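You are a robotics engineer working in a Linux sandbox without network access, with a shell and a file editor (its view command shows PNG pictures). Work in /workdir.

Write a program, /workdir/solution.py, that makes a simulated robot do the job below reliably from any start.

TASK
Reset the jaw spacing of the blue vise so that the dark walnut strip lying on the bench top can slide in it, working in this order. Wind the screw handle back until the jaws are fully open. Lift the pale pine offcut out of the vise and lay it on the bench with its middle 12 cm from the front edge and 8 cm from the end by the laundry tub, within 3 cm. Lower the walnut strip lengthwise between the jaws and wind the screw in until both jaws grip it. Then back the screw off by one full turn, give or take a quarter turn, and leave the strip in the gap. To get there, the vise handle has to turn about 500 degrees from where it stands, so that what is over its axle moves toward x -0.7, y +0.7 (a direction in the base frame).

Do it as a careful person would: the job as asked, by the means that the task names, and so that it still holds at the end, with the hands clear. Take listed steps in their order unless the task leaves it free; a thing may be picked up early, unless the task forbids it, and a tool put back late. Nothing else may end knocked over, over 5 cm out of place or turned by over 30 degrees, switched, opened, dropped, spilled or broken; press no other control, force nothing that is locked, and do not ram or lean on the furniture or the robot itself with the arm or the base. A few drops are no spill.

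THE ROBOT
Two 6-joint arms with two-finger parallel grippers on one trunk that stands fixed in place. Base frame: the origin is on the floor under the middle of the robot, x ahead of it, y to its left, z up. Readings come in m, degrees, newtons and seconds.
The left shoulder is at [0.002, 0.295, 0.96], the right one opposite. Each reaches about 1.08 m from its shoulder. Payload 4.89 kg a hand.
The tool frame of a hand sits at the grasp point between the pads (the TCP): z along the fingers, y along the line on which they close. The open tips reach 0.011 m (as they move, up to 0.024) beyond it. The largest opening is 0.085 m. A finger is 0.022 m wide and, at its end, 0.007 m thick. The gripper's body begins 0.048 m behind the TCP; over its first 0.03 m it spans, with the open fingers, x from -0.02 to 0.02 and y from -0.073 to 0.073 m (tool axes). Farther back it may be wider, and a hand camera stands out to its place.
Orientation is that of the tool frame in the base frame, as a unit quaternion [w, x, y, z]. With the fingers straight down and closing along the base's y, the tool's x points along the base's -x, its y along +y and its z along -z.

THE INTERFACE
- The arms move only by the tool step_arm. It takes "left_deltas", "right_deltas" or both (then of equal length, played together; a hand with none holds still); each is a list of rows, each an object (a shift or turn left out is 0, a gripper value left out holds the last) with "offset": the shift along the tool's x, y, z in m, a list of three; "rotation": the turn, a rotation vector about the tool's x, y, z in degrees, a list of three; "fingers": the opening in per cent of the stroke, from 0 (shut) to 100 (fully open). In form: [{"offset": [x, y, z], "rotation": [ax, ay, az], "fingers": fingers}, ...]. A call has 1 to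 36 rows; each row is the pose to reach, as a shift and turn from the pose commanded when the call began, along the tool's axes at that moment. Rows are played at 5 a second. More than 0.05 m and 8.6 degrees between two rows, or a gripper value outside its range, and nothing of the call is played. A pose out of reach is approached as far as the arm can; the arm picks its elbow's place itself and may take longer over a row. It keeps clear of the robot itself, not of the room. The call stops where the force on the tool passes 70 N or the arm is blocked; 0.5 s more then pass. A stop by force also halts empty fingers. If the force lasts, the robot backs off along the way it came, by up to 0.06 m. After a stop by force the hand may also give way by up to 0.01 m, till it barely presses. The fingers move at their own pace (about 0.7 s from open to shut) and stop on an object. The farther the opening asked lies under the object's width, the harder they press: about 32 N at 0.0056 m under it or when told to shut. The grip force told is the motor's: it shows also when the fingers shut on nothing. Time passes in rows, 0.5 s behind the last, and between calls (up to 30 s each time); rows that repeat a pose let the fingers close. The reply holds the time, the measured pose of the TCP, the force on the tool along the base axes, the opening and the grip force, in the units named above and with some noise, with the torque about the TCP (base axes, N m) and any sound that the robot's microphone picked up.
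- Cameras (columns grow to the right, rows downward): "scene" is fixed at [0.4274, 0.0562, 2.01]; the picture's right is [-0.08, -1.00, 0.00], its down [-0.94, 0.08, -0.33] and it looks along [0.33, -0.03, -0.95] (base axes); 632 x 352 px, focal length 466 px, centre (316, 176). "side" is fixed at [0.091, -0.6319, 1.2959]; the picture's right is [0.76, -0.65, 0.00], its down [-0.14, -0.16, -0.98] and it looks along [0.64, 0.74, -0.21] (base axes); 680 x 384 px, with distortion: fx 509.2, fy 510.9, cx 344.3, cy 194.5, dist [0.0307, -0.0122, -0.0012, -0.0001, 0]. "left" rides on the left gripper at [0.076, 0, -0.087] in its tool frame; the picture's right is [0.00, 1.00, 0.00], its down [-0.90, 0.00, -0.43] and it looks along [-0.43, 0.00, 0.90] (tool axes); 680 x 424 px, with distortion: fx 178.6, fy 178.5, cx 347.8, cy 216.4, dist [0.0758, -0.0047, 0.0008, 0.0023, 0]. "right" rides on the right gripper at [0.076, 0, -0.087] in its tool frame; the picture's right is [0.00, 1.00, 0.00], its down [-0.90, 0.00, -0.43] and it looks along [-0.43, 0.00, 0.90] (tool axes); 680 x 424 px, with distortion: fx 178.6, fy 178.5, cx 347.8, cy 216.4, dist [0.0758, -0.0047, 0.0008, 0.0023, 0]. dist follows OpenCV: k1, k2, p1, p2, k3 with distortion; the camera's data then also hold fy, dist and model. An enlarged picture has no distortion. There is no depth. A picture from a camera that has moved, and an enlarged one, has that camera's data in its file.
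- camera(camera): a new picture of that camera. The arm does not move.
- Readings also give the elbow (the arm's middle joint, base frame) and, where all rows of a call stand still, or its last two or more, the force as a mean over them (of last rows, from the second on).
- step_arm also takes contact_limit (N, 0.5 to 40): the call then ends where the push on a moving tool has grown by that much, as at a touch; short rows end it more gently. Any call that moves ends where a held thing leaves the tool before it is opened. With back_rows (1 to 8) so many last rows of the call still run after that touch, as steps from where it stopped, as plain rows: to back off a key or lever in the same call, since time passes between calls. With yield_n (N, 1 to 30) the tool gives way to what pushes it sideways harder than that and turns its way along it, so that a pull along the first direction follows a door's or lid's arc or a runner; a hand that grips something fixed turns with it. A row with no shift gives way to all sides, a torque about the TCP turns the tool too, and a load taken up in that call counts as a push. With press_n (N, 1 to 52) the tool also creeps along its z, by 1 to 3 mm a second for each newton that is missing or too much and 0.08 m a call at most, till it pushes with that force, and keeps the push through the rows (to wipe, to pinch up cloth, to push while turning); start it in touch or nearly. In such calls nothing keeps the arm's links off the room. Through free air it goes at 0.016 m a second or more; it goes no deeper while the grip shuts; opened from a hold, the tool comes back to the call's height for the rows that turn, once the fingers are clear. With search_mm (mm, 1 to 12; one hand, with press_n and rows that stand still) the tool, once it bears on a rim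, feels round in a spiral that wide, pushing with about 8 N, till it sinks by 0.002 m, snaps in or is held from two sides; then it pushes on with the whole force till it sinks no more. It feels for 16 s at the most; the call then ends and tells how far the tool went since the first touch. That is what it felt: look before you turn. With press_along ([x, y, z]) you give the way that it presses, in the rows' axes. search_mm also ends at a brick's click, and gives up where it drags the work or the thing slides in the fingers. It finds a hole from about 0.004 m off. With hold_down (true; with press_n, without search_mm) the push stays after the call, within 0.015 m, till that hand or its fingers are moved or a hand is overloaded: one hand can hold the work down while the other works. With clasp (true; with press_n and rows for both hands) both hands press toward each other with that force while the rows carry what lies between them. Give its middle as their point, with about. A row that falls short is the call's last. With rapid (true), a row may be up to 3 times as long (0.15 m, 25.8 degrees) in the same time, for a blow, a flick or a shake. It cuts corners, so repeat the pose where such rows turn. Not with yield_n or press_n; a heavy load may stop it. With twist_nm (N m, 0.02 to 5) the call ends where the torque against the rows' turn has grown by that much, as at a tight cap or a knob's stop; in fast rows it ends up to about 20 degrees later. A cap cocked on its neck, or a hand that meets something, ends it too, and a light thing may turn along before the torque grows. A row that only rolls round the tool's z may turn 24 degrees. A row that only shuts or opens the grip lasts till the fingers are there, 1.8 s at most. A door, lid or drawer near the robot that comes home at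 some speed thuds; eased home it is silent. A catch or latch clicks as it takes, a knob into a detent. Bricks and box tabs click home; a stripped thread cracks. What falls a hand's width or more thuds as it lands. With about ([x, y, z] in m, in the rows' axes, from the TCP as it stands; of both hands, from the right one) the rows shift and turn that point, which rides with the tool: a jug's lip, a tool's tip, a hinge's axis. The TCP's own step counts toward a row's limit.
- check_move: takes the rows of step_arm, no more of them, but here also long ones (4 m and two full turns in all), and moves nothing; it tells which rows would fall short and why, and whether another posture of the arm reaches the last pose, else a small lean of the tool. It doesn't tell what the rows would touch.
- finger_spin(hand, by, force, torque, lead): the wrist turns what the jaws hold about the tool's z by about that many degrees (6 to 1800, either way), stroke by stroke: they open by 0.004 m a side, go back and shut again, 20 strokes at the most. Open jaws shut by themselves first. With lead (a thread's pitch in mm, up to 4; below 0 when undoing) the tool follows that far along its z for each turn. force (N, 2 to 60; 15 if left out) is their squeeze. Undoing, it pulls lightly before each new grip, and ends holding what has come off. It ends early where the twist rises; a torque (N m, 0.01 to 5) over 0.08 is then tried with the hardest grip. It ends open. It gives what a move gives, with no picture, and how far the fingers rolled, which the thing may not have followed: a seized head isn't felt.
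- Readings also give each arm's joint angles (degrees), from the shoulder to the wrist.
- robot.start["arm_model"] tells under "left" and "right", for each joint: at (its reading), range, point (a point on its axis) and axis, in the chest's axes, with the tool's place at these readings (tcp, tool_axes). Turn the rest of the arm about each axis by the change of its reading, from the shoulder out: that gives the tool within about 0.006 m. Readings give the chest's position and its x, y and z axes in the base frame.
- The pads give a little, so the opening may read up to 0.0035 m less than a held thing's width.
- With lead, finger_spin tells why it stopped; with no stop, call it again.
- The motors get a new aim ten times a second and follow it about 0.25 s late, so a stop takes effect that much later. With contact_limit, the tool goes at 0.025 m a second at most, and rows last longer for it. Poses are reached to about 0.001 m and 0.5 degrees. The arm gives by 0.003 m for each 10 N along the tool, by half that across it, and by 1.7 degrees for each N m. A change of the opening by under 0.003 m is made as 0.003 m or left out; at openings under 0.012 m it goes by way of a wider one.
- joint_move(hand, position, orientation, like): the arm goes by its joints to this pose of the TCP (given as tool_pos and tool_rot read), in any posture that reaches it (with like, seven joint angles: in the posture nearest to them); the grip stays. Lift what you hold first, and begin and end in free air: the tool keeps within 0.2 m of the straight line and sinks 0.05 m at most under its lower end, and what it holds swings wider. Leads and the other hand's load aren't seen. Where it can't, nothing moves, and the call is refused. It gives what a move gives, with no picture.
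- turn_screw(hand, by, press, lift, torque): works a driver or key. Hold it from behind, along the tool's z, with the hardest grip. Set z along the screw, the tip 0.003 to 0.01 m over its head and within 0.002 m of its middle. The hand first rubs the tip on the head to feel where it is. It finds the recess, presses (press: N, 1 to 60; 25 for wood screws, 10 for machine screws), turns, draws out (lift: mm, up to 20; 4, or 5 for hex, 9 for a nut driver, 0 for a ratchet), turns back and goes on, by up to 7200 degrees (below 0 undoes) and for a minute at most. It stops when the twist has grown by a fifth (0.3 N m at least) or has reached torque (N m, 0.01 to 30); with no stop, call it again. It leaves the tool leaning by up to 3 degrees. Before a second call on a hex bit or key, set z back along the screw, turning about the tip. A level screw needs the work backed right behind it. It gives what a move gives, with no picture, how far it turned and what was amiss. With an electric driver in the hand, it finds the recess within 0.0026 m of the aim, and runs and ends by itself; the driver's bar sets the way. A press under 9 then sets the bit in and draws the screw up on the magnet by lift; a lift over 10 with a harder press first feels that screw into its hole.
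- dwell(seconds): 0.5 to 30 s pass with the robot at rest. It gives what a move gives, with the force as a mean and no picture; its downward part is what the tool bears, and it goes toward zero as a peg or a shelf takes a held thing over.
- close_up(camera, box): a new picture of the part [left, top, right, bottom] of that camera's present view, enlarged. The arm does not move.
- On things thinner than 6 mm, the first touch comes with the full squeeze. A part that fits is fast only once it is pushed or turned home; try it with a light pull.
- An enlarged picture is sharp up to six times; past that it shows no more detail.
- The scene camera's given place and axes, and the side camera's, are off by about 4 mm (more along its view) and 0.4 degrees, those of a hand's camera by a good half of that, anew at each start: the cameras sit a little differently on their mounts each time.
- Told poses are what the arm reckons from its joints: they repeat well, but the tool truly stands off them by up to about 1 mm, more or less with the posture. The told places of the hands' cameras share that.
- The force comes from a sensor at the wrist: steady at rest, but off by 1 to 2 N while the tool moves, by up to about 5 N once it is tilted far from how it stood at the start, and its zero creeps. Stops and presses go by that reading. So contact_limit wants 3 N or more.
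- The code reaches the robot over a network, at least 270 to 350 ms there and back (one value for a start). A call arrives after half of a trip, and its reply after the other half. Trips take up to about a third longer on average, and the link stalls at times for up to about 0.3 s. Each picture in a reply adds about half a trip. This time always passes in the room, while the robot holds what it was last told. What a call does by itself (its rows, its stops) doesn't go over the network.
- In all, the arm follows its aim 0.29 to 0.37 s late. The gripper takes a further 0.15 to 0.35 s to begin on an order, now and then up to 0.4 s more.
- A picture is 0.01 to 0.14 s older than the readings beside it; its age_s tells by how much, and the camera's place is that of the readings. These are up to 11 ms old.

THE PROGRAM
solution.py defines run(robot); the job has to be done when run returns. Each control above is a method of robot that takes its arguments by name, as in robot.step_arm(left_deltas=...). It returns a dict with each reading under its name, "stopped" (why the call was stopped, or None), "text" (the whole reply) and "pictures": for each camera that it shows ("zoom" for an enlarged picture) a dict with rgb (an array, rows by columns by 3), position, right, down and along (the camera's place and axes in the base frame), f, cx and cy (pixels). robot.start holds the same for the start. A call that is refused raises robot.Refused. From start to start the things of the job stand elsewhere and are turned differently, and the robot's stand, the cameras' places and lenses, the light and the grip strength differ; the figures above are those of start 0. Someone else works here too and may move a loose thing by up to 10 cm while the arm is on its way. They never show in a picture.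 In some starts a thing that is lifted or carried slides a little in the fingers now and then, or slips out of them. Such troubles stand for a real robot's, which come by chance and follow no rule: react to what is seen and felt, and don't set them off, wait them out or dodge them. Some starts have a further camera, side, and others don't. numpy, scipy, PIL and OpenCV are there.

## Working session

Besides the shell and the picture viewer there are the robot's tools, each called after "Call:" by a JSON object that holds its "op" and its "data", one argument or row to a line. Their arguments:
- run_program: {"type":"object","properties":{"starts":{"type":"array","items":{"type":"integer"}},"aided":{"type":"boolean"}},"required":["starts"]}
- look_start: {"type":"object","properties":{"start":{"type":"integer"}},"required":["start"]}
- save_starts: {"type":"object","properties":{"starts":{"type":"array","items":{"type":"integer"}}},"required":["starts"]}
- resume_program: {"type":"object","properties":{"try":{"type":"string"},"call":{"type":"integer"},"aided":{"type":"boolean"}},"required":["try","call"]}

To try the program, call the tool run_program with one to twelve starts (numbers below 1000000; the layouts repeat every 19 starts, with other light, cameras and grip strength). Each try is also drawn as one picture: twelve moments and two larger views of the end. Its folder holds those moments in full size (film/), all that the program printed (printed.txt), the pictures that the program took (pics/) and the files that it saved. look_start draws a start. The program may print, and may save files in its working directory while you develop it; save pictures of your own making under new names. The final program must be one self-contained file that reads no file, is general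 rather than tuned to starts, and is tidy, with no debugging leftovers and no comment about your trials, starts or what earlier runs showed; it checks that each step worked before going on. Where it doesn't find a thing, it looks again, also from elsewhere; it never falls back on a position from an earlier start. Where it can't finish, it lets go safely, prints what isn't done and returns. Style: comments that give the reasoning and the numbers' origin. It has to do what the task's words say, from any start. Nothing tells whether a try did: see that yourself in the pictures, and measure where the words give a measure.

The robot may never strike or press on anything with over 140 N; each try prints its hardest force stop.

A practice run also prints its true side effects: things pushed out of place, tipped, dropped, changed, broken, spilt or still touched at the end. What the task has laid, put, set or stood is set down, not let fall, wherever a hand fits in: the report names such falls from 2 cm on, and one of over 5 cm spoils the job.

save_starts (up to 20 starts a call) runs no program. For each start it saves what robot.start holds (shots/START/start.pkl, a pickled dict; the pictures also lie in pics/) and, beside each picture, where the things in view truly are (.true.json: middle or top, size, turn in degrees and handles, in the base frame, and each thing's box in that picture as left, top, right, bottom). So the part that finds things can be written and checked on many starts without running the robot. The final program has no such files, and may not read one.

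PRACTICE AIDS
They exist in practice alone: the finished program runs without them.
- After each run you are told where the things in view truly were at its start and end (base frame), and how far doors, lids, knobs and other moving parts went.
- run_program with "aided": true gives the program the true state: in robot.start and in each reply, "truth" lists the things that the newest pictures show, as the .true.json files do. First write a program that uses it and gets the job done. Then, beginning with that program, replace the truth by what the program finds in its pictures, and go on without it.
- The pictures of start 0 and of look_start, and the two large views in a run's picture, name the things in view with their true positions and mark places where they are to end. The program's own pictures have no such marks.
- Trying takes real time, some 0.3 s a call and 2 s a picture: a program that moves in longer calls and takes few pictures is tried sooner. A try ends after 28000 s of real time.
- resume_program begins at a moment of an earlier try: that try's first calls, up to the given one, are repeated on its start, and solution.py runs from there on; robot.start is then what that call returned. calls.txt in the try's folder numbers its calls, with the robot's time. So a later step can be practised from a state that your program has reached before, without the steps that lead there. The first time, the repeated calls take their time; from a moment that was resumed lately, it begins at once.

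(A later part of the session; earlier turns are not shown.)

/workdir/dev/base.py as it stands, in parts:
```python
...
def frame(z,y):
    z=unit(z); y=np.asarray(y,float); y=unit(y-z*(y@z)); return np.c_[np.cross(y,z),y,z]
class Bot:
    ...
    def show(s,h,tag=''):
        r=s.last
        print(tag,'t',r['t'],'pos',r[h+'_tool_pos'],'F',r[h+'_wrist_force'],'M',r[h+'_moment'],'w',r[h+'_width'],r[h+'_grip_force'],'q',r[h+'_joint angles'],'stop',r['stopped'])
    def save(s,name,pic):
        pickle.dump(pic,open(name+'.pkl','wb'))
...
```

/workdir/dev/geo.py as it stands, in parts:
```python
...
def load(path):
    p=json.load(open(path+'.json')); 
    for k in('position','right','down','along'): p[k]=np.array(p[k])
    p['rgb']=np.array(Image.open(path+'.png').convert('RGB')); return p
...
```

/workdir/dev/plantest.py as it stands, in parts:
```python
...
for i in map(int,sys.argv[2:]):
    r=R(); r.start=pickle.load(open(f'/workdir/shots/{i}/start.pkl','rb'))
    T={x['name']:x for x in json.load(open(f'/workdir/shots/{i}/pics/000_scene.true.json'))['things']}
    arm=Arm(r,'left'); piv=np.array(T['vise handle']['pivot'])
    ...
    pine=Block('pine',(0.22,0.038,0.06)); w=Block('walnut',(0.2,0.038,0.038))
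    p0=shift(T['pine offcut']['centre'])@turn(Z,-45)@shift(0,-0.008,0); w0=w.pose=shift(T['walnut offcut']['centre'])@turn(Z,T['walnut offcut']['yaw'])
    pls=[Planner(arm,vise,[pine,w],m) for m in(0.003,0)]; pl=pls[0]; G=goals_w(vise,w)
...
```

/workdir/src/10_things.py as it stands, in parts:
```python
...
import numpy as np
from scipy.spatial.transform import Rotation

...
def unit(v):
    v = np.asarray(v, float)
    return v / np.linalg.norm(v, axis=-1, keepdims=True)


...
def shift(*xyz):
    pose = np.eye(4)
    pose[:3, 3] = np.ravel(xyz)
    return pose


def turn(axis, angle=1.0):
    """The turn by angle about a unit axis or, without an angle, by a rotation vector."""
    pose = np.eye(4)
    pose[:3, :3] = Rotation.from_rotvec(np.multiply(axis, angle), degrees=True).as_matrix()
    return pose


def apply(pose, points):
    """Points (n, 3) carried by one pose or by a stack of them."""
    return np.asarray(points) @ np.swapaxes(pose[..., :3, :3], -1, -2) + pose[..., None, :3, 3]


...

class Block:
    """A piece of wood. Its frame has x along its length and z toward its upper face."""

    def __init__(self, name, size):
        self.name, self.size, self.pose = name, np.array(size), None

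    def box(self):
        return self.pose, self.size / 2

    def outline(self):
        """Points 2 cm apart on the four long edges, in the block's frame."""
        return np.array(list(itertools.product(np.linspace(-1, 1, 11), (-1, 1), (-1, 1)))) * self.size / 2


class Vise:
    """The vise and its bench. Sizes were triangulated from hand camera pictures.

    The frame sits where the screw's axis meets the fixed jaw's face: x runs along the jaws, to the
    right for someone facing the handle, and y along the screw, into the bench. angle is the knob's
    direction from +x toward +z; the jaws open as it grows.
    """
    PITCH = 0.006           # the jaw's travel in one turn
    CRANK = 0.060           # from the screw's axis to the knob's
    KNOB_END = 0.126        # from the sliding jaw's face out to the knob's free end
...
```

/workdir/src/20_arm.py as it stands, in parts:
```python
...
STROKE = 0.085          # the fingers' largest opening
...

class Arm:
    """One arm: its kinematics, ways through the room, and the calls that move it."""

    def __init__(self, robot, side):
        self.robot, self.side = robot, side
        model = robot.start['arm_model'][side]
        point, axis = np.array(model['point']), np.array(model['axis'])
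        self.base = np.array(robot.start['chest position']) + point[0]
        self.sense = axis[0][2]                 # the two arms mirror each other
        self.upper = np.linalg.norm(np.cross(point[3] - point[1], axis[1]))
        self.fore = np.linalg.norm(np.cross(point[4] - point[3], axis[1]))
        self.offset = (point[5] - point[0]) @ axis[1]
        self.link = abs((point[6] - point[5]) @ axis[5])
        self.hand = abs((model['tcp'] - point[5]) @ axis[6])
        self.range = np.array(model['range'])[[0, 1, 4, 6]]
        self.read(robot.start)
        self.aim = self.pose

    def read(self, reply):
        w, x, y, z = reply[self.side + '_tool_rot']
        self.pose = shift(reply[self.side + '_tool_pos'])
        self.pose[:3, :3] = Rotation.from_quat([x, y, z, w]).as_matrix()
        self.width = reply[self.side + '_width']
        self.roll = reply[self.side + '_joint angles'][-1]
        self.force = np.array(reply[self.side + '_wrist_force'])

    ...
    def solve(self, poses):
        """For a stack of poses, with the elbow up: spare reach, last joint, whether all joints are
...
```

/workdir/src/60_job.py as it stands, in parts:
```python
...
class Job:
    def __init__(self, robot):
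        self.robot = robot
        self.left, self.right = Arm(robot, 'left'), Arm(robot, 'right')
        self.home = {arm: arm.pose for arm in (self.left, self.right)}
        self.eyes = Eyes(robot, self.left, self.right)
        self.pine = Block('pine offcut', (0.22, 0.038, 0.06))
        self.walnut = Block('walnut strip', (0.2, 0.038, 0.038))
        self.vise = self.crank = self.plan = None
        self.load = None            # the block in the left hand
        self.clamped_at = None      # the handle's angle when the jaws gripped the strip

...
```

View /workdir/dev/a.png

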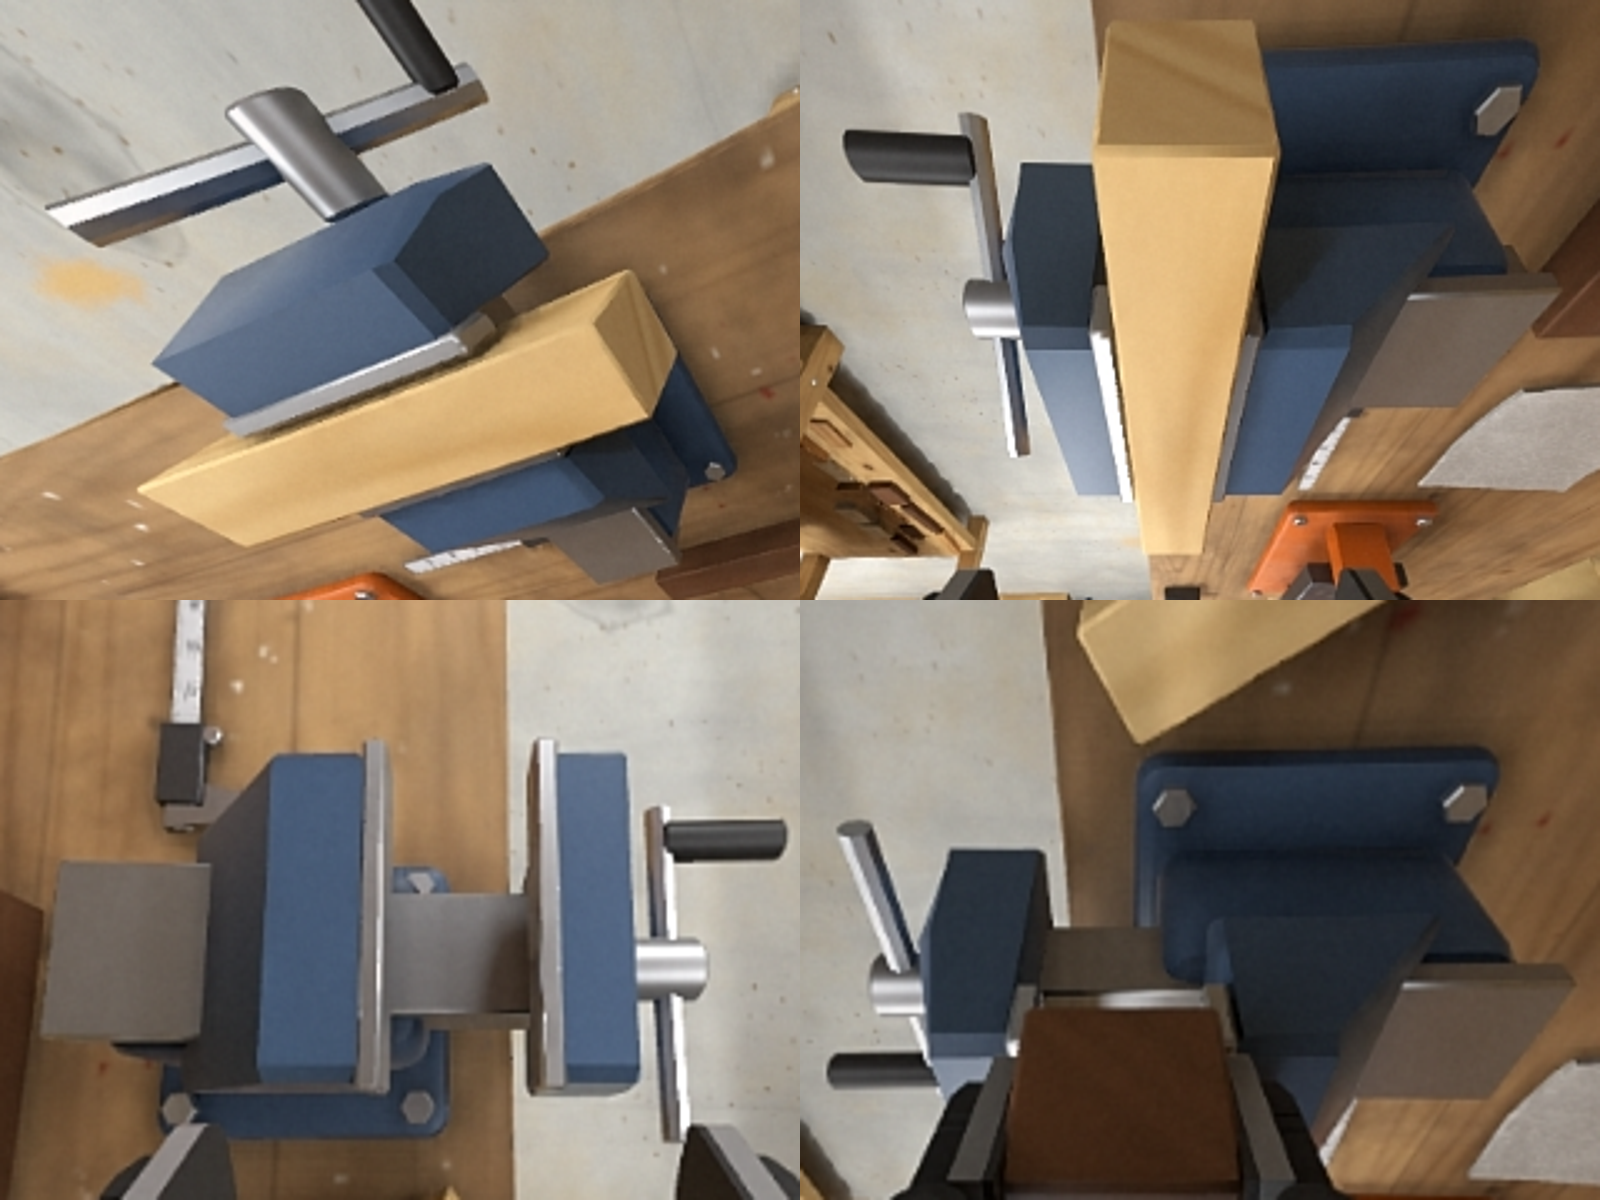

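```bash
cd /workdir; cat > dev/data.py <<'E'
import pickle,glob,json,numpy as np,os
from PIL import Image
def load_run(d):
    """the logged views of a run, each with its picture"""
    log=pickle.load(open(d+'/views.pkl','rb')); files={}
    for f in sorted(glob.glob(d+'/pics/*.png')):
        a=np.array(Image.open(f).convert('RGB')); files[int(a.astype(np.int64).sum())]=(f,a)
    for v in log:
        v['file'],v['pic']['rgb']=files[v['sum']]; v['T']={x['name']:x for x in v['truth']}
    return log
E
cat > dev/stats.py <<'E'
import sys; sys.path.insert(0,'dev'); from data import *
exec(open('src/10_things.py').read())
np.set_printoptions(precision=2,suppress=True,linewidth=200)
def proj(p,P):
    d=P-p['position']; z=d@p['along']; x=d@p['right']/z; y=d@p['down']/z
    if 'dist' in p: k=p['dist']; r=x*x+y*y; s=1+k[0]*r+k[1]*r*r; x,y=x*s,y*s
    return np.c_[p['cx']+p['f']*x,p['cy']+p['f']*y],z
def col(p,P):
    q,z=proj(p,P); h,w=p['rgb'].shape[:2]; ok=(z>0.02)&(q[:,0]>0)&(q[:,0]<w-1)&(q[:,1]>0)&(q[:,1]<h-1)
    if 'dist' in p: ok&=q[:,1]<240
    if ok.sum()<10: return None
    c=p['rgb'][np.round(q[ok,1]).astype(int),np.round(q[ok,0]).astype(int)]+8.; l=np.log(c)
    return np.c_[l[:,0]-l[:,1],l[:,1]-l[:,2],l[:,1]]
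rng=np.random.default_rng(0)
B=apply(turn(Z,-45),np.c_[rng.uniform(0.47,1.0,3000),rng.uniform(.54,1.0,3000),np.full(3000,.9)])
def report(tag,p,T):
    b=col(p,B)
    if b is None: return
    b=b[(b[:,0]>0.15)&(b[:,0]<0.5)&(b[:,1]>0.25)&(b[:,1]<0.7)]
    if len(b)<30: return
    m=np.median(b,0); s=tag+' bench %s sd %s'%(m,b.std(0))
    for n in('walnut offcut','pine offcut'):
        if n in T:
            x=T[n]; P=apply(shift(x['centre'])@turn(Z,x['yaw']),np.c_[rng.uniform(-.08,.08,300),rng.uniform(-.006,.006,300),np.full(300,x['size'][2]/2-0.003)])
            c=col(p,P)
            if c is not None: s+=' | %s %s sd %s'%(n[:4],np.median(c,0)-m,c.std(0))
    print(s)
for i in range(19):
    s=pickle.load(open(f'shots/{i}/start.pkl','rb')); T={x['name']:x for x in json.load(open(f'shots/{i}/pics/000_scene.true.json'))['things']}
    report('s%d'%i,s['pictures']['scene'],T)
for d in sorted(glob.glob('runs/015*'))[::2]:
    for v in load_run(d):
        if v['camera']=='left': report(v['file'][-14:],v['pic'],v['T'])
E
python3 dev/stats.py
```

```text
s0 bench [0.25 0.32 4.7 ] sd [0.04 0.03 0.27] | waln [ 0.12 -0.01 -0.38] sd [0.02 0.02 0.04] | pine [-0.07  0.04  0.59] sd [0.01 0.02 0.03]
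s1 bench [0.29 0.38 4.57] sd [0.04 0.04 0.29] | waln [ 0.11 -0.02 -0.37] sd [0.01 0.02 0.03] | pine [-0.08  0.03  0.59] sd [0.01 0.02 0.04]
s2 bench [0.26 0.34 4.52] sd [0.04 0.03 0.28] | waln [ 0.11 -0.02 -0.43] sd [0.02 0.04 0.05] | pine [-0.08  0.02  0.64] sd [0.01 0.01 0.03]
s3 bench [0.24 0.36 4.6 ] sd [0.04 0.03 0.25] | waln [ 0.11 -0.01 -0.36] sd [0.02 0.02 0.04] | pine [-0.07  0.03  0.59] sd [0.01 0.02 0.03]
s4 bench [0.26 0.35 4.54] sd [0.04 0.03 0.28] | waln [ 0.11 -0.01 -0.38] sd [0.02 0.02 0.04] | pine [-0.07  0.04  0.58] sd [0.01 0.02 0.03]
s5 bench [0.27 0.37 4.47] sd [0.04 0.04 0.27] | waln [ 0.11 -0.01 -0.39] sd [0.03 0.04 0.05] | pine [-0.08  0.02  0.59] sd [0.01 0.02 0.04]
s6 bench [0.25 0.37 4.48] sd [0.04 0.04 0.27] | waln [ 0.11 -0.02 -0.32] sd [0.01 0.02 0.04] | pine [-0.07  0.04  0.6 ] sd [0.01 0.02 0.03]
s7 bench [0.25 0.35 4.6 ] sd [0.04 0.04 0.25] | waln [ 0.1  -0.04 -0.33] sd [0.01 0.02 0.03] | pine [-0.07  0.03  0.59] sd [0.01 0.03 0.04]
s8 bench [0.26 0.34 4.53] sd [0.04 0.03 0.25] | waln [ 0.12 -0.01 -0.39] sd [0.02 0.03 0.04] | pine [-0.07  0.03  0.56] sd [0.01 0.02 0.03]
s9 bench [0.28 0.37 4.58] sd [0.04 0.03 0.27] | waln [ 0.12 -0.02 -0.32] sd [0.02 0.02 0.04] | pine [-0.08  0.01  0.61] sd [0.01 0.02 0.03]
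s10 bench [0.21 0.31 4.62] sd [0.03 0.03 0.24] | waln [ 0.11 -0.01 -0.4 ] sd [0.03 0.06 0.12] | pine [-0.09  0.01  0.65] sd [0.01 0.01 0.02]
s11 bench [0.25 0.34 4.74] sd [0.05 0.04 0.28] | waln [ 0.11 -0.02 -0.41] sd [0.02 0.02 0.04] | pine [-0.08  0.02  0.56] sd [0.01 0.02 0.03]
s12 bench [0.26 0.41 4.5 ] sd [0.04 0.04 0.27] | waln [ 0.12 -0.01 -0.41] sd [0.02 0.03 0.04] | pine [-0.08  0.02  0.62] sd [0.01 0.02 0.03]
s13 bench [0.25 0.35 4.71] sd [0.04 0.03 0.27] | waln [ 0.11 -0.02 -0.34] sd [0.02 0.02 0.04] | pine [-0.08  0.02  0.59] sd [0.01 0.02 0.03]
s14 bench [0.29 0.36 4.6 ] sd [0.04 0.04 0.26] | waln [ 0.11 -0.02 -0.32] sd [0.01 0.02 0.03] | pine [-0.08  0.01  0.64] sd [0.01 0.02 0.03]
s15 bench [0.29 0.38 4.65] sd [0.04 0.03 0.28] | waln [ 0.11 -0.02 -0.36] sd [0.02 0.03 0.04] | pine [-0.07  0.03  0.57] sd [0.01 0.02 0.03]
s16 bench [0.29 0.39 4.62] sd [0.05 0.04 0.28] | waln [ 0.12 -0.   -0.4 ] sd [0.01 0.02 0.04] | pine [-0.07  0.03  0.58] sd [0.01 0.02 0.03]
s17 bench [0.28 0.39 4.63] sd [0.05 0.04 0.27] | waln [ 0.11 -0.   -0.39] sd [0.03 0.03 0.04] | pine [-0.08  0.01  0.6 ] sd [0.01 0.02 0.03]
s18 bench [0.27 0.37 4.52] sd [0.05 0.04 0.29] | waln [ 0.11 -0.01 -0.35] sd [0.02 0.05 0.07] | pine [-0.08  0.02  0.61] sd [0.02 0.04 0.05]
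s/003_left.png bench [0.27 0.38 4.67] sd [0.05 0.04 0.33] | waln [ 0.13  0.01 -0.42] sd [0.02 0.02 0.03] | pine [-0.07  0.01  0.57] sd [0.01 0.02 0.03]
s/016_left.png bench [0.28 0.38 4.71] sd [0.05 0.03 0.3 ] | waln [ 0.13  0.01 -0.55] sd [0.02 0.03 0.03] | pine [-0.08  0.01  0.54] sd [0.01 0.02 0.04]
s/021_left.png bench [0.28 0.38 4.67] sd [0.05 0.04 0.31] | pine [-0.09 -0.02  0.61] sd [0.01 0.02 0.04]
s/062_left.png bench [0.28 0.38 4.58] sd [0.04 0.04 0.29] | pine [-0.1  -0.03  0.65] sd [0.01 0.02 0.03]
s/068_left.png bench [0.29 0.38 4.63] sd [0.06 0.04 0.32] | waln [ 0.11 -0.01 -0.36] sd [0.02 0.02 0.05] | pine [-0.09  0.01  0.65] sd [0.01 0.02 0.04]
s/071_left.png bench [0.29 0.39 4.6 ] sd [0.06 0.04 0.32] | waln [ 0.11 -0.01 -0.38] sd [0.02 0.03 0.03] | pine [-0.09  0.01  0.61] sd [0.01 0.02 0.05]
s/077_left.png bench [0.29 0.39 4.67] sd [0.06 0.03 0.35] | waln [ 0.11 -0.01 -0.4 ] sd [0.02 0.03 0.04] | pine [-0.09  0.01  0.64] sd [0.01 0.02 0.04]
s/081_left.png bench [0.27 0.37 4.82] sd [0.05 0.04 0.4 ] | pine [-0.08  0.01  0.48] sd [0.01 0.02 0.03]
s/083_left.png bench [0.26 0.37 4.75] sd [0.05 0.05 0.39] | pine [-0.07  0.02  0.45] sd [0.01 0.02 0.05]
s/087_left.png bench [0.27 0.37 4.78] sd [0.04 0.04 0.33] | pine [-0.07  0.02  0.49] sd [0.01 0.02 0.07]
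s/090_left.png bench [0.28 0.37 4.76] sd [0.04 0.04 0.25] | waln [ 0.12 -0.   -0.46] sd [0.01 0.04 0.03]
s/091_left.png bench [0.28 0.37 4.69] sd [0.04 0.04 0.25] | waln [ 0.13  0.   -0.47] sd [0.01 0.04 0.03]
s/095_left.png bench [0.28 0.37 4.65] sd [0.04 0.05 0.3 ] | waln [ 0.11 -0.01 -0.31] sd [0.02 0.02 0.04]
s/098_left.png bench [0.27 0.37 4.66] sd [0.04 0.05 0.3 ] | waln [ 0.11 -0.01 -0.37] sd [0.02 0.03 0.03]
s/104_left.png bench [0.27 0.36 4.69] sd [0.05 0.04 0.31] | pine [-0.07  0.03  0.48] sd [0.01 0.02 0.03]
s/106_left.png bench [0.3  0.4  4.52] sd [0.05 0.04 0.28] | pine [-0.09  0.03  0.51] sd [0.02 0.03 0.06]
s/109_left.png bench [0.29 0.4  4.67] sd [0.06 0.04 0.31] | pine [-0.08  0.02  0.41] sd [0.02 0.03 0.09]
s/112_left.png bench [0.29 0.39 4.65] sd [0.04 0.04 0.24] | waln [ 0.02 -0.17 -0.04] sd [0.02 0.03 0.02] | pine [-0.08  0.03  0.48] sd [0.01 0.02 0.05]
s/155_left.png bench [0.29 0.39 4.66] sd [0.04 0.04 0.24] | waln [ 0.01 -0.18 -0.09] sd [0.03 0.03 0.03] | pine [-0.09  0.03  0.48] sd [0.01 0.02 0.05]
s/182_left.png bench [0.29 0.39 4.66] sd [0.04 0.04 0.24] | waln [ 0.01 -0.17 -0.05] sd [0.03 0.03 0.03] | pine [-0.08  0.03  0.49] sd [0.01 0.02 0.05]
s/003_left.png bench [0.27 0.38 4.68] sd [0.05 0.04 0.36] | waln [ 0.13  0.01 -0.45] sd [0.01 0.02 0.02] | pine [-0.07  0.02  0.55] sd [0.01 0.02 0.03]
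s/018_left.png bench [0.28 0.38 4.77] sd [0.06 0.03 0.34] | waln [ 0.12 -0.   -0.47] sd [0.02 0.02 0.04] | pine [-0.08  0.01  0.53] sd [0.01 0.02 0.04]
s/022_left.png bench [0.28 0.39 4.66] sd [0.07 0.04 0.42] | waln [ 0.11 -0.01 -0.46] sd [0.01 0.02 0.05] | pine [-0.09 -0.03  0.65] sd [0.01 0.02 0.04]
s/064_left.png bench [0.28 0.38 4.69] sd [0.06 0.04 0.39] | waln [ 0.11  0.01 -0.44] sd [0.01 0.02 0.05] | pine [-0.09 -0.03  0.68] sd [0.02 0.03 0.04]
s/070_left.png bench [0.28 0.39 4.65] sd [0.05 0.04 0.35] | waln [ 0.12 -0.01 -0.36] sd [0.02 0.02 0.04] | pine [-0.09  0.01  0.63] sd [0.01 0.02 0.03]
s/073_left.png bench [0.29 0.39 4.65] sd [0.06 0.03 0.36] | waln [ 0.11 -0.01 -0.35] sd [0.02 0.02 0.04] | pine [-0.09  0.    0.62] sd [0.01 0.02 0.04]
s/079_left.png bench [0.28 0.4  4.62] sd [0.06 0.04 0.39] | waln [ 0.12 -0.01 -0.4 ] sd [0.02 0.02 0.05] | pine [-0.09  0.    0.6 ] sd [0.01 0.02 0.04]
s/083_left.png bench [0.27 0.38 4.79] sd [0.06 0.04 0.43] | pine [-0.07  0.01  0.46] sd [0.01 0.02 0.03]
s/085_left.png bench [0.26 0.38 4.73] sd [0.05 0.05 0.4 ] | pine [-0.07  0.01  0.47] sd [0.01 0.02 0.05]
s/089_left.png bench [0.27 0.37 4.74] sd [0.05 0.04 0.36] | waln [ 0.12 -0.02 -0.33] sd [0.01 0.02 0.03] | pine [-0.07  0.01  0.52] sd [0.01 0.02 0.06]
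s/092_left.png bench [0.28 0.37 4.75] sd [0.05 0.04 0.29] | waln [ 0.12  0.   -0.45] sd [0.01 0.02 0.03]
s/093_left.png bench [0.28 0.37 4.73] sd [0.05 0.04 0.3 ] | waln [ 0.11  0.   -0.45] sd [0.01 0.02 0.04]
s/096_left.png bench [0.25 0.34 4.86] sd [0.04 0.05 0.24]
s/103_left.png bench [0.27 0.35 4.78] sd [0.04 0.05 0.26] | waln [ 0.13  0.03 -0.55] sd [0.02 0.02 0.03]
s/106_left.png bench [0.29 0.38 4.64] sd [0.04 0.03 0.22] | waln [ 0.1  -0.01 -0.4 ] sd [0.01 0.02 0.03]
s/109_left.png bench [0.29 0.38 4.65] sd [0.04 0.03 0.24] | waln [ 0.09 -0.03 -0.45] sd [0.02 0.03 0.05]
s/114_left.png bench [0.28 0.38 4.75] sd [0.02 0.03 0.14]
s/117_left.png bench [0.3  0.4  4.55] sd [0.05 0.04 0.31] | pine [-0.1   0.01  0.53] sd [0.01 0.02 0.07]
s/119_left.png bench [0.3  0.41 4.61] sd [0.08 0.06 0.42] | pine [-0.06  0.03  0.23] sd [0.09 0.12 0.37]
s/122_left.png bench [0.3  0.4  4.55] sd [0.05 0.04 0.27] | waln [-0.03 -0.21  0.05] sd [0.02 0.02 0.04] | pine [-0.09  0.03  0.46] sd [0.01 0.02 0.03]
s/167_left.png bench [0.29 0.39 4.61] sd [0.05 0.04 0.29] | waln [-0.04 -0.22  0.01] sd [0.02 0.02 0.06] | pine [-0.09  0.03  0.45] sd [0.01 0.02 0.03]
s/194_left.png bench [0.29 0.4  4.62] sd [0.04 0.04 0.26] | waln [-0.04 -0.22  0.03] sd [0.02 0.02 0.04] | pine [-0.09  0.02  0.46] sd [0.01 0.02 0.03]
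```

```bash
cd /workdir; cat > src/30_vision.py <<'E'

# ---------------------------------------------------------------- pictures

def ramp(x, zero, one):
    return np.clip((x - zero) / (one - zero), 0, 1)


class Camera:
    """What is learned about one camera: its colour cast, and how it truly sits on its mount
    (a shift and a rotation vector in its own axes, which are right, down and along)."""

    def __init__(self, shift_error, turn_error):
        self.slack = np.repeat([shift_error, turn_error], 3)
        self.mount, self.cast = np.zeros(6), 0.0


class View:
    """One picture, with its camera's place."""

    def __init__(self, picture, camera, arm=None):
        self.camera = camera
        self.rgb = picture['rgb'].astype(np.float32)
        self.told = np.eye(4)
        self.told[:3] = np.transpose([picture[key] for key in ('right', 'down', 'along', 'position')])
        self.focal = np.array([picture['f'], picture.get('fy', picture['f'])])
        self.centre = np.array([picture['cx'], picture['cy']]) - 0.5        # counted from pixel centres
        self.lens = np.array(picture.get('dist', np.zeros(5)), float)
        logs = np.log(cv2.GaussianBlur(self.rgb, (0, 0), 0.7) + 8)          # the 8 tames the grain in the dark
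        self.red, self.yellow, self.light = logs[..., 0] - logs[..., 1], logs[..., 1] - logs[..., 2], logs[..., 1]
        self.free = np.ones(self.light.shape, np.float32)                   # 0 where the camera's own hand is
        if arm is not None:
            for corners in hand_hulls(arm.width):
                outline = cv2.convexHull(self.project(apply(arm.pose, corners), self.told).astype(np.int32))
                cv2.fillConvexPoly(self.free, outline, 0)

    @property
    def pose(self):
        return self.told @ shift(self.camera.mount[:3]) @ turn(self.camera.mount[3:])

    def project(self, points, pose=None):
        pose = self.pose if pose is None else pose
        local = (points - pose[:3, 3]) @ pose[:3, :3]
        depth = np.maximum(local[..., 2], 1e-3)
        x, y = local[..., 0] / depth, local[..., 1] / depth
        k1, k2, p1, p2, k3 = self.lens
        r2 = np.minimum(x * x + y * y, 8)       # far outside the picture the polynomial would fold back
        scale = 1 + r2 * (k1 + r2 * (k2 + r2 * k3)) + 2 * np.clip(p1 * y + p2 * x, -0.05, 0.05)
        return np.clip(np.stack([x * scale + p2 * r2, y * scale + p1 * r2], -1), -20, 20) * self.focal + self.centre

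    def on_plane(self, pixels, height):
        """The points at these heights that the pixels show."""
        matrix = np.array([[self.focal[0], 0, self.centre[0]], [0, self.focal[1], self.centre[1]], [0, 0, 1]])
        flat = cv2.undistortPoints(np.asarray(pixels, float)[:, None], matrix, self.lens)[:, 0]
        pose = self.pose
        rays = np.c_[flat, np.ones(len(flat))] @ pose[:3, :3].T
        return pose[:3, 3] + rays * ((height - pose[2, 3]) / np.minimum(rays[:, 2], -0.05))[:, None]

    @staticmethod
    def sample(image, pixels):
        """The image's values at a two-dimensional array of pixels; 0 outside it."""
        return cv2.remap(image, pixels.astype(np.float32), None, cv2.INTER_LINEAR)

    def hue(self):
        """Tells the three woods apart in light, shade and gloss alike: the bench has red and yellow
        as 0.72 to 1 and so reads 0, walnut reads about +0.12 and pine -0.09."""
        return self.red - 0.72 * self.yellow - self.camera.cast

    def colour(self, name):
        """How much each pixel has that colour, from 0 to 1."""
        if name == 'blue':
            share = ramp(-self.red - self.yellow, 0.12, 0.45)
        elif name == 'black':
            share = ramp(self.light, 4.7, 4.3) * ramp(np.abs(self.red + self.yellow), 0.35, 0.15)
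        elif name == 'pine':
            share = ramp(self.hue(), -0.02, -0.07) * ramp(self.yellow, 0.15, 0.25)
        elif name == 'walnut':      # red and orange paint lie beyond it
            share = (ramp(self.hue(), 0.03, 0.09) * ramp(self.hue(), 0.35, 0.25)
                     * ramp(self.yellow, 0.02, 0.08) * ramp(self.yellow, 0.65, 0.55))
        else:                       # any wood
            share = ramp(self.yellow, 0.16, 0.28) * ramp(self.yellow, 0.7, 0.6) * ramp(self.hue(), 0.35, 0.25)
        return share.astype(np.float32)

    def votes(self, name):
        """+1 where a pixel has the colour and -1 where it hasn't. The hand says nothing, and the vise
        little about other things, since they may go on behind it."""
        against = 1 - 0.8 * self.colour('blue') * (name != 'blue')
        return ((1 + against) * self.colour(name) - against) * self.free

    def cover(self, votes, poses, solid):
        """For each of many poses, the sum of the votes of all pixels that the solid would cover."""
        pose = self.pose
        eye = np.einsum('nji,nj->ni', poses[:, :3, :3], pose[:3, 3] - poses[:, :3, 3])
        rays = eye[:, None] - solid.skin
        pixels = np.maximum((rays * solid.patches).sum(-1), 0) / (rays ** 2).sum(-1) ** 1.5 * self.focal.prod()
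        return (pixels * self.sample(votes, self.project(apply(poses, solid.skin), pose))).sum(1)

    def marks(self, parts, screens, reach):
        """Looks for the outline of the parts, within reach of where they should be.

        Parts and screens are (pose, solid); screens only hide. Points on the parts' edges count where
        one side shows one of the colours and the other doesn't. Across each of them the picture is
        searched for the sharpest step at which that colour ends the right way round. Returns each
        point's part, its place in the part, the direction across, how far along that direction the step
        lies (pixels), and a weight.
        """
        eye = self.pose[:3, 3]
        part = np.concatenate([np.full(len(solid.edge), i) for i, (_, solid) in enumerate(parts)])
        local = np.concatenate([solid.edge for _, solid in parts])
        points = np.concatenate([apply(pose, solid.edge) for pose, solid in parts])
        along = np.concatenate([solid.tangent @ pose[:3, :3].T for pose, solid in parts])
        aside = np.cross(along, unit(points - eye))
        far = np.linalg.norm(points - eye, axis=1)
        sides = [first_hit(eye, points + s * 1e-4 * aside, list(parts) + list(screens)) for s in (-1, 1)]
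        seen = (np.minimum(sides[0][0], sides[1][0]) > far - 0.003) & (np.linalg.norm(aside, axis=1) > 0.3)
        pixel = self.project(points)
        tangent = unit(self.project(points + 1e-4 * along) - pixel + 1e-9)
        across = tangent[:, ::-1] * [1, -1]
        across *= np.sign(((self.project(points + 1e-4 * aside) - pixel) * across).sum(1))[:, None]
        seen &= self.sample(self.free, pixel[:, None] + across[:, None] * [[-2], [0], [2]]).min(1) > 0.9
        found = []
        for name in sorted({solid.colour for _, solid in parts} - {None}):
            inner = (sides[0][1] == name).astype(int) - (sides[1][1] == name)
            use = np.flatnonzero(seen & (inner != 0))
            seen[use] = False
            if len(use):
                outward = across[use] * inner[use, None]
                span = np.clip(reach * self.focal[0] / far[use], 1.5, 25)
                step, weight = self.steps(name, pixel[use], outward, span)
                found.append((part[use], local[use], outward, (outward * pixel[use]).sum(1) + step, weight))
        if not found:
            return part[:0], local[:0], across[:0], far[:0], far[:0]
        return [np.concatenate(column) for column in zip(*found)]

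    def steps(self, name, pixel, outward, span):
        offsets = np.arange(-np.ceil(span.max()) - 2, np.ceil(span.max()) + 2.1, 0.5)
        line = pixel[:, None] + offsets[:, None] * outward[:, None]
        beside = outward[:, None, ::-1] * [1, -1]
        rgb, colour = (np.mean([self.sample(image, line + k * beside) for k in (-1, 0, 1)], axis=0)
                       for image in (self.rgb, self.colour(name)))
        slope = np.linalg.norm(rgb[:, 5:-3] - rgb[:, 3:-5], axis=-1)
        ending = ramp(colour[:, :-8] - colour[:, 8:], 0, 0.5) * self.sample(self.free, line)[:, 8:]
        offsets = offsets[4:-4]
        left, middle, right = slope[:, :-2], slope[:, 1:-1], slope[:, 2:]
        peak = (middle >= left) & (middle > right)
        # Sharpness counts little past 15 grey levels a pixel, or any highlight would outshine the outline.
        strength = peak * ending[:, 1:-1] * middle / (middle + 15)
        best = np.argmax(strength * np.exp(-0.7 * (offsets[1:-1] / span[:, None]) ** 2)
                         * (np.abs(offsets[1:-1]) <= span[:, None]), axis=1)
        left, middle, right, strength = (a[np.arange(len(best)), best] for a in (left, middle, right, strength))
        vertex = 0.25 * (left - right) / np.minimum(left + right - 2 * middle, -1e-6)
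        step = offsets[1:-1][best] + np.clip(vertex, -0.25, 0.25)
        return step, ramp(strength, 0.05, 0.3) * (np.abs(step) <= span + 0.25)


def first_hit(eye, points, parts):
    """How far the rays from eye through the points go before they meet a part, and its colour."""
    rays = unit(points - eye)
    depth, colour = np.full(len(rays), np.inf), np.full(len(rays), None)
    for pose, solid in parts:
        normals = solid.planes[:, :3] @ pose[:3, :3].T
        height = normals @ (eye - pose[:3, 3]) + solid.planes[:, 3]
        rate = rays @ normals.T
        meet = -height / np.where(np.abs(rate) < 1e-12, 1e-12, rate)
        enter = np.where(rate < 0, meet, 0).max(1)
        nearer = (enter < np.where(rate >= 0, meet, np.inf).min(1)) & (enter < depth)
        depth[nearer], colour[nearer] = enter[nearer], solid.colour
    return depth, colour


def search(score, seeds, spread, rounds=12):
    """The parameters with the highest score: the best tenth of a crowd is scattered anew, ever less."""
    random = np.random.default_rng(0)
    crowd = np.asarray(seeds, float)
    for k in range(rounds):
        elite = crowd[np.argsort(-score(crowd))[:60]]
        crowd = np.repeat(elite, 10, axis=0)
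        crowd[1:] += random.normal(size=crowd[1:].shape) * np.multiply(spread, 0.8 ** k)
    scores = score(crowd)
    return crowd[np.argmax(scores)], scores.max()


def fit(views, model, slack, reaches, screens=(), cameras=()):
    """Moves a model until its outline lies on the pictures' edges.

    model(x) gives the parts for the corrections x, and slack is how large these are likely to be.
    The mounts of the cameras given are corrected as well. Returns x, its remaining doubt, and the
    share of the outline that was found within a pixel and a half.
    """
    count = len(slack)
    slack = np.concatenate([slack] + [camera.slack for camera in cameras])
    x = np.concatenate([np.zeros(count)] + [camera.mount for camera in cameras])

    def misses(x):
        for i, camera in enumerate(cameras):
            camera.mount = x[count + 6 * i:count + 6 * i + 6]
        poses = np.array([pose for pose, _ in model(x[:count])])
        return np.concatenate([(view.project(apply(poses[part], local[:, None])[:, 0]) * across).sum(1) - step
                               for view, (part, local, across, step, _) in zip(views, marks)])

    for reach in reaches:
        marks = [view.marks(model(x[:count]), screens, reach) for view in views]
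        found = np.concatenate([mark[4] for mark in marks])
        # Neighbouring marks share their errors, so a picture counts as 40 independent ones at most.
        weight = np.concatenate([mark[4] * 40 / max(len(mark[4]), 40) for mark in marks])
        for scale in np.array([4, 2, 1, 1]) * max(0.6, reach / 0.004):      # pixels; larger misses fade out
            miss = misses(x)
            slope = np.transpose([misses(x + 0.01 * step) - miss for step in np.diag(slack)]) / 0.01
            trust = weight / (1 + (miss / scale) ** 2) ** 2
            normal = slope.T @ (slope * trust[:, None]) + np.eye(len(x))
            x = x - slack * np.linalg.solve(normal, slope.T @ (trust * miss) + x / slack)
        agreed = (np.abs(misses(x)) < 1.5) & (found > 0.3)
    return x[:count], (slack * np.sqrt(np.diag(np.linalg.inv(normal))))[:count], agreed.sum() / max(len(agreed), 20)
E
python3 - <<'E'
s=open('/workdir/src/10_things.py').read()
s=s.replace("from scipy.spatial.transform import Rotation","from scipy.spatial import ConvexHull\nfrom scipy.spatial.transform import Rotation")
s=s.replace('''class Block:
''','''class Solid:
    """A convex body of one colour: its planes, points along its edges, and patches of its skin."""

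    def __init__(self, colour, corners, grain=0.01):
        self.colour = colour
        corners = np.array(corners, float)
        hull = ConvexHull(corners)
        self.planes = np.unique(hull.equations.round(7), axis=0)
        edge, tangent, skin, patches = [], [], [], []
        for i, (face, neighbours) in enumerate(zip(hull.simplices, hull.neighbors)):
            normal = hull.equations[i, :3]
            for k, other in enumerate(neighbours):
                if other > i and normal @ hull.equations[other, :3] < 0.99:
                    a, b = corners[np.delete(face, k)]
                    count = int(np.linalg.norm(b - a) / 0.004) + 1
                    edge += [a + (b - a) * (j + 0.5) / count for j in range(count)]
                    tangent += [unit(b - a)] * count
            a, b, c = corners[face]
            area = np.linalg.norm(np.cross(b - a, c - a)) / 2
            count = max(round(area / grain ** 2), 1)
            for j in range(count):      # golden-ratio steps spread the patches evenly
                r, s = np.sqrt((j + 0.5) / count), (0.5 + 0.618 * j) % 1
                skin.append(a + r * (b - a) + r * s * (c - b))
                patches.append(normal * area / count)
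        self.edge, self.tangent, self.skin, self.patches = map(np.array, (edge, tangent, skin, patches))


def cuboid(xs, ys, zs):
    return list(itertools.product(xs, ys, zs))


def mirrored(*corners):
    return [(side * x, y, z) for x, y, z in corners for side in (-1, 1)]


def rod(radius, a, b):
    axis = unit(np.subtract(b, a))
    return [end + turn(axis, angle)[:3, :3] @ (radius * Z) for end in (a, b) for angle in range(0, 360, 30)]


class Block:
''')
open('/workdir/src/10_things.py','w').write(s)
s=open('/workdir/src/20_arm.py').read()
s=s.replace('''class Arm:
''','''def hand_hulls(opening):
    """The corners of the convex pieces of the hand that its own camera sees, in the tool frame."""
    pad, tip = opening / 2, 0.024 - 0.013 * (opening / STROKE) ** 2
    side = [cuboid((-0.012, 0.012), (pad - 0.001, pad + 0.009), (tip - 0.04, tip + 0.001)),
            cuboid((-0.015, 0.015), (pad + 0.002,), (tip - 0.036,))
            + cuboid((-0.015, 0.015), (pad + 0.03,), (tip - 0.05,)) + cuboid((-0.015, 0.015), (0.03, 0.078), (-0.08,)),
            cuboid((-0.02, 0.02), (pad - 0.002, pad + 0.014), (tip - 0.05,)) + cuboid((-0.02, 0.02), (0.006, 0.03), (-0.085,))]
    palm = cuboid((-0.03, 0.03), (-0.02, 0.02), (-0.073, -0.09))
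    return [np.multiply(piece, (1, y, 1)) for piece in side for y in (-1, 1)] + [np.array(palm)]


class Arm:
''')
open('/workdir/src/20_arm.py','w').write(s)
E
cat > dev/vis.py <<'E'
import sys; sys.path.insert(0,'/workdir/dev'); from data import *
import time
np.set_printoptions(precision=4,suppress=True,linewidth=200)
def src(*names): return ''.join(open('/workdir/src/'+f).read() for f in names)
exec(src('10_things.py','20_arm.py','30_vision.py'))
class FA:
    def __init__(s,pose,width): s.pose,s.width=pose,width
def mkview(v,cams):
    n=v['camera']; k={'left':0,'right':1}.get(n)
    return View(v['pic'],cams[n],None if k is None else FA(v['poses'][k],v['widths'][k]))
def newcams(): return dict(left=Camera(0.0025,0.25),right=Camera(0.0025,0.25),scene=Camera(0.0045,0.4),side=Camera(0.0045,0.4))
def sheet(ims,cols,out='/workdir/dev/a.png'):
    H=max(i.shape[0] for i in ims);W=max(i.shape[1] for i in ims)
    m=np.zeros((H*((len(ims)+cols-1)//cols),W*cols,3),np.uint8)
    for j,i in enumerate(ims): m[(j//cols)*H:(j//cols)*H+i.shape[0],(j%cols)*W:(j%cols)*W+i.shape[1]]=i
    Image.fromarray(m).save(out)
E
cat > dev/t1.py <<'E'
exec(open('/workdir/dev/vis.py').read())
L=load_run('runs/015_start2'); cams=newcams(); ims=[]
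for n in('003_left','058_right','070_left','104_left','076_left','112_left'):
    v=mkview([x for x in L if n in x['file']][0],cams); im=v.rgb.copy()
    c,_=cv2.findContours((v.free<.5).astype(np.uint8),cv2.RETR_LIST,cv2.CHAIN_APPROX_NONE); im=im.astype(np.uint8); cv2.drawContours(im,c,-1,(0,255,0),1); ims.append(im)
    m=np.stack([v.colour('walnut')+v.colour('black')*.5,v.colour('pine')+v.colour('black')*.5,v.colour('blue')+v.colour('black')*.5],-1); ims.append((m.clip(0,1)*255).astype(np.uint8))
sheet([cv2.resize(i,None,fx=.72,fy=.72,interpolation=cv2.INTER_AREA) for i in ims],4)
E
python3 dev/t1.py
```

```text
(no output)
```

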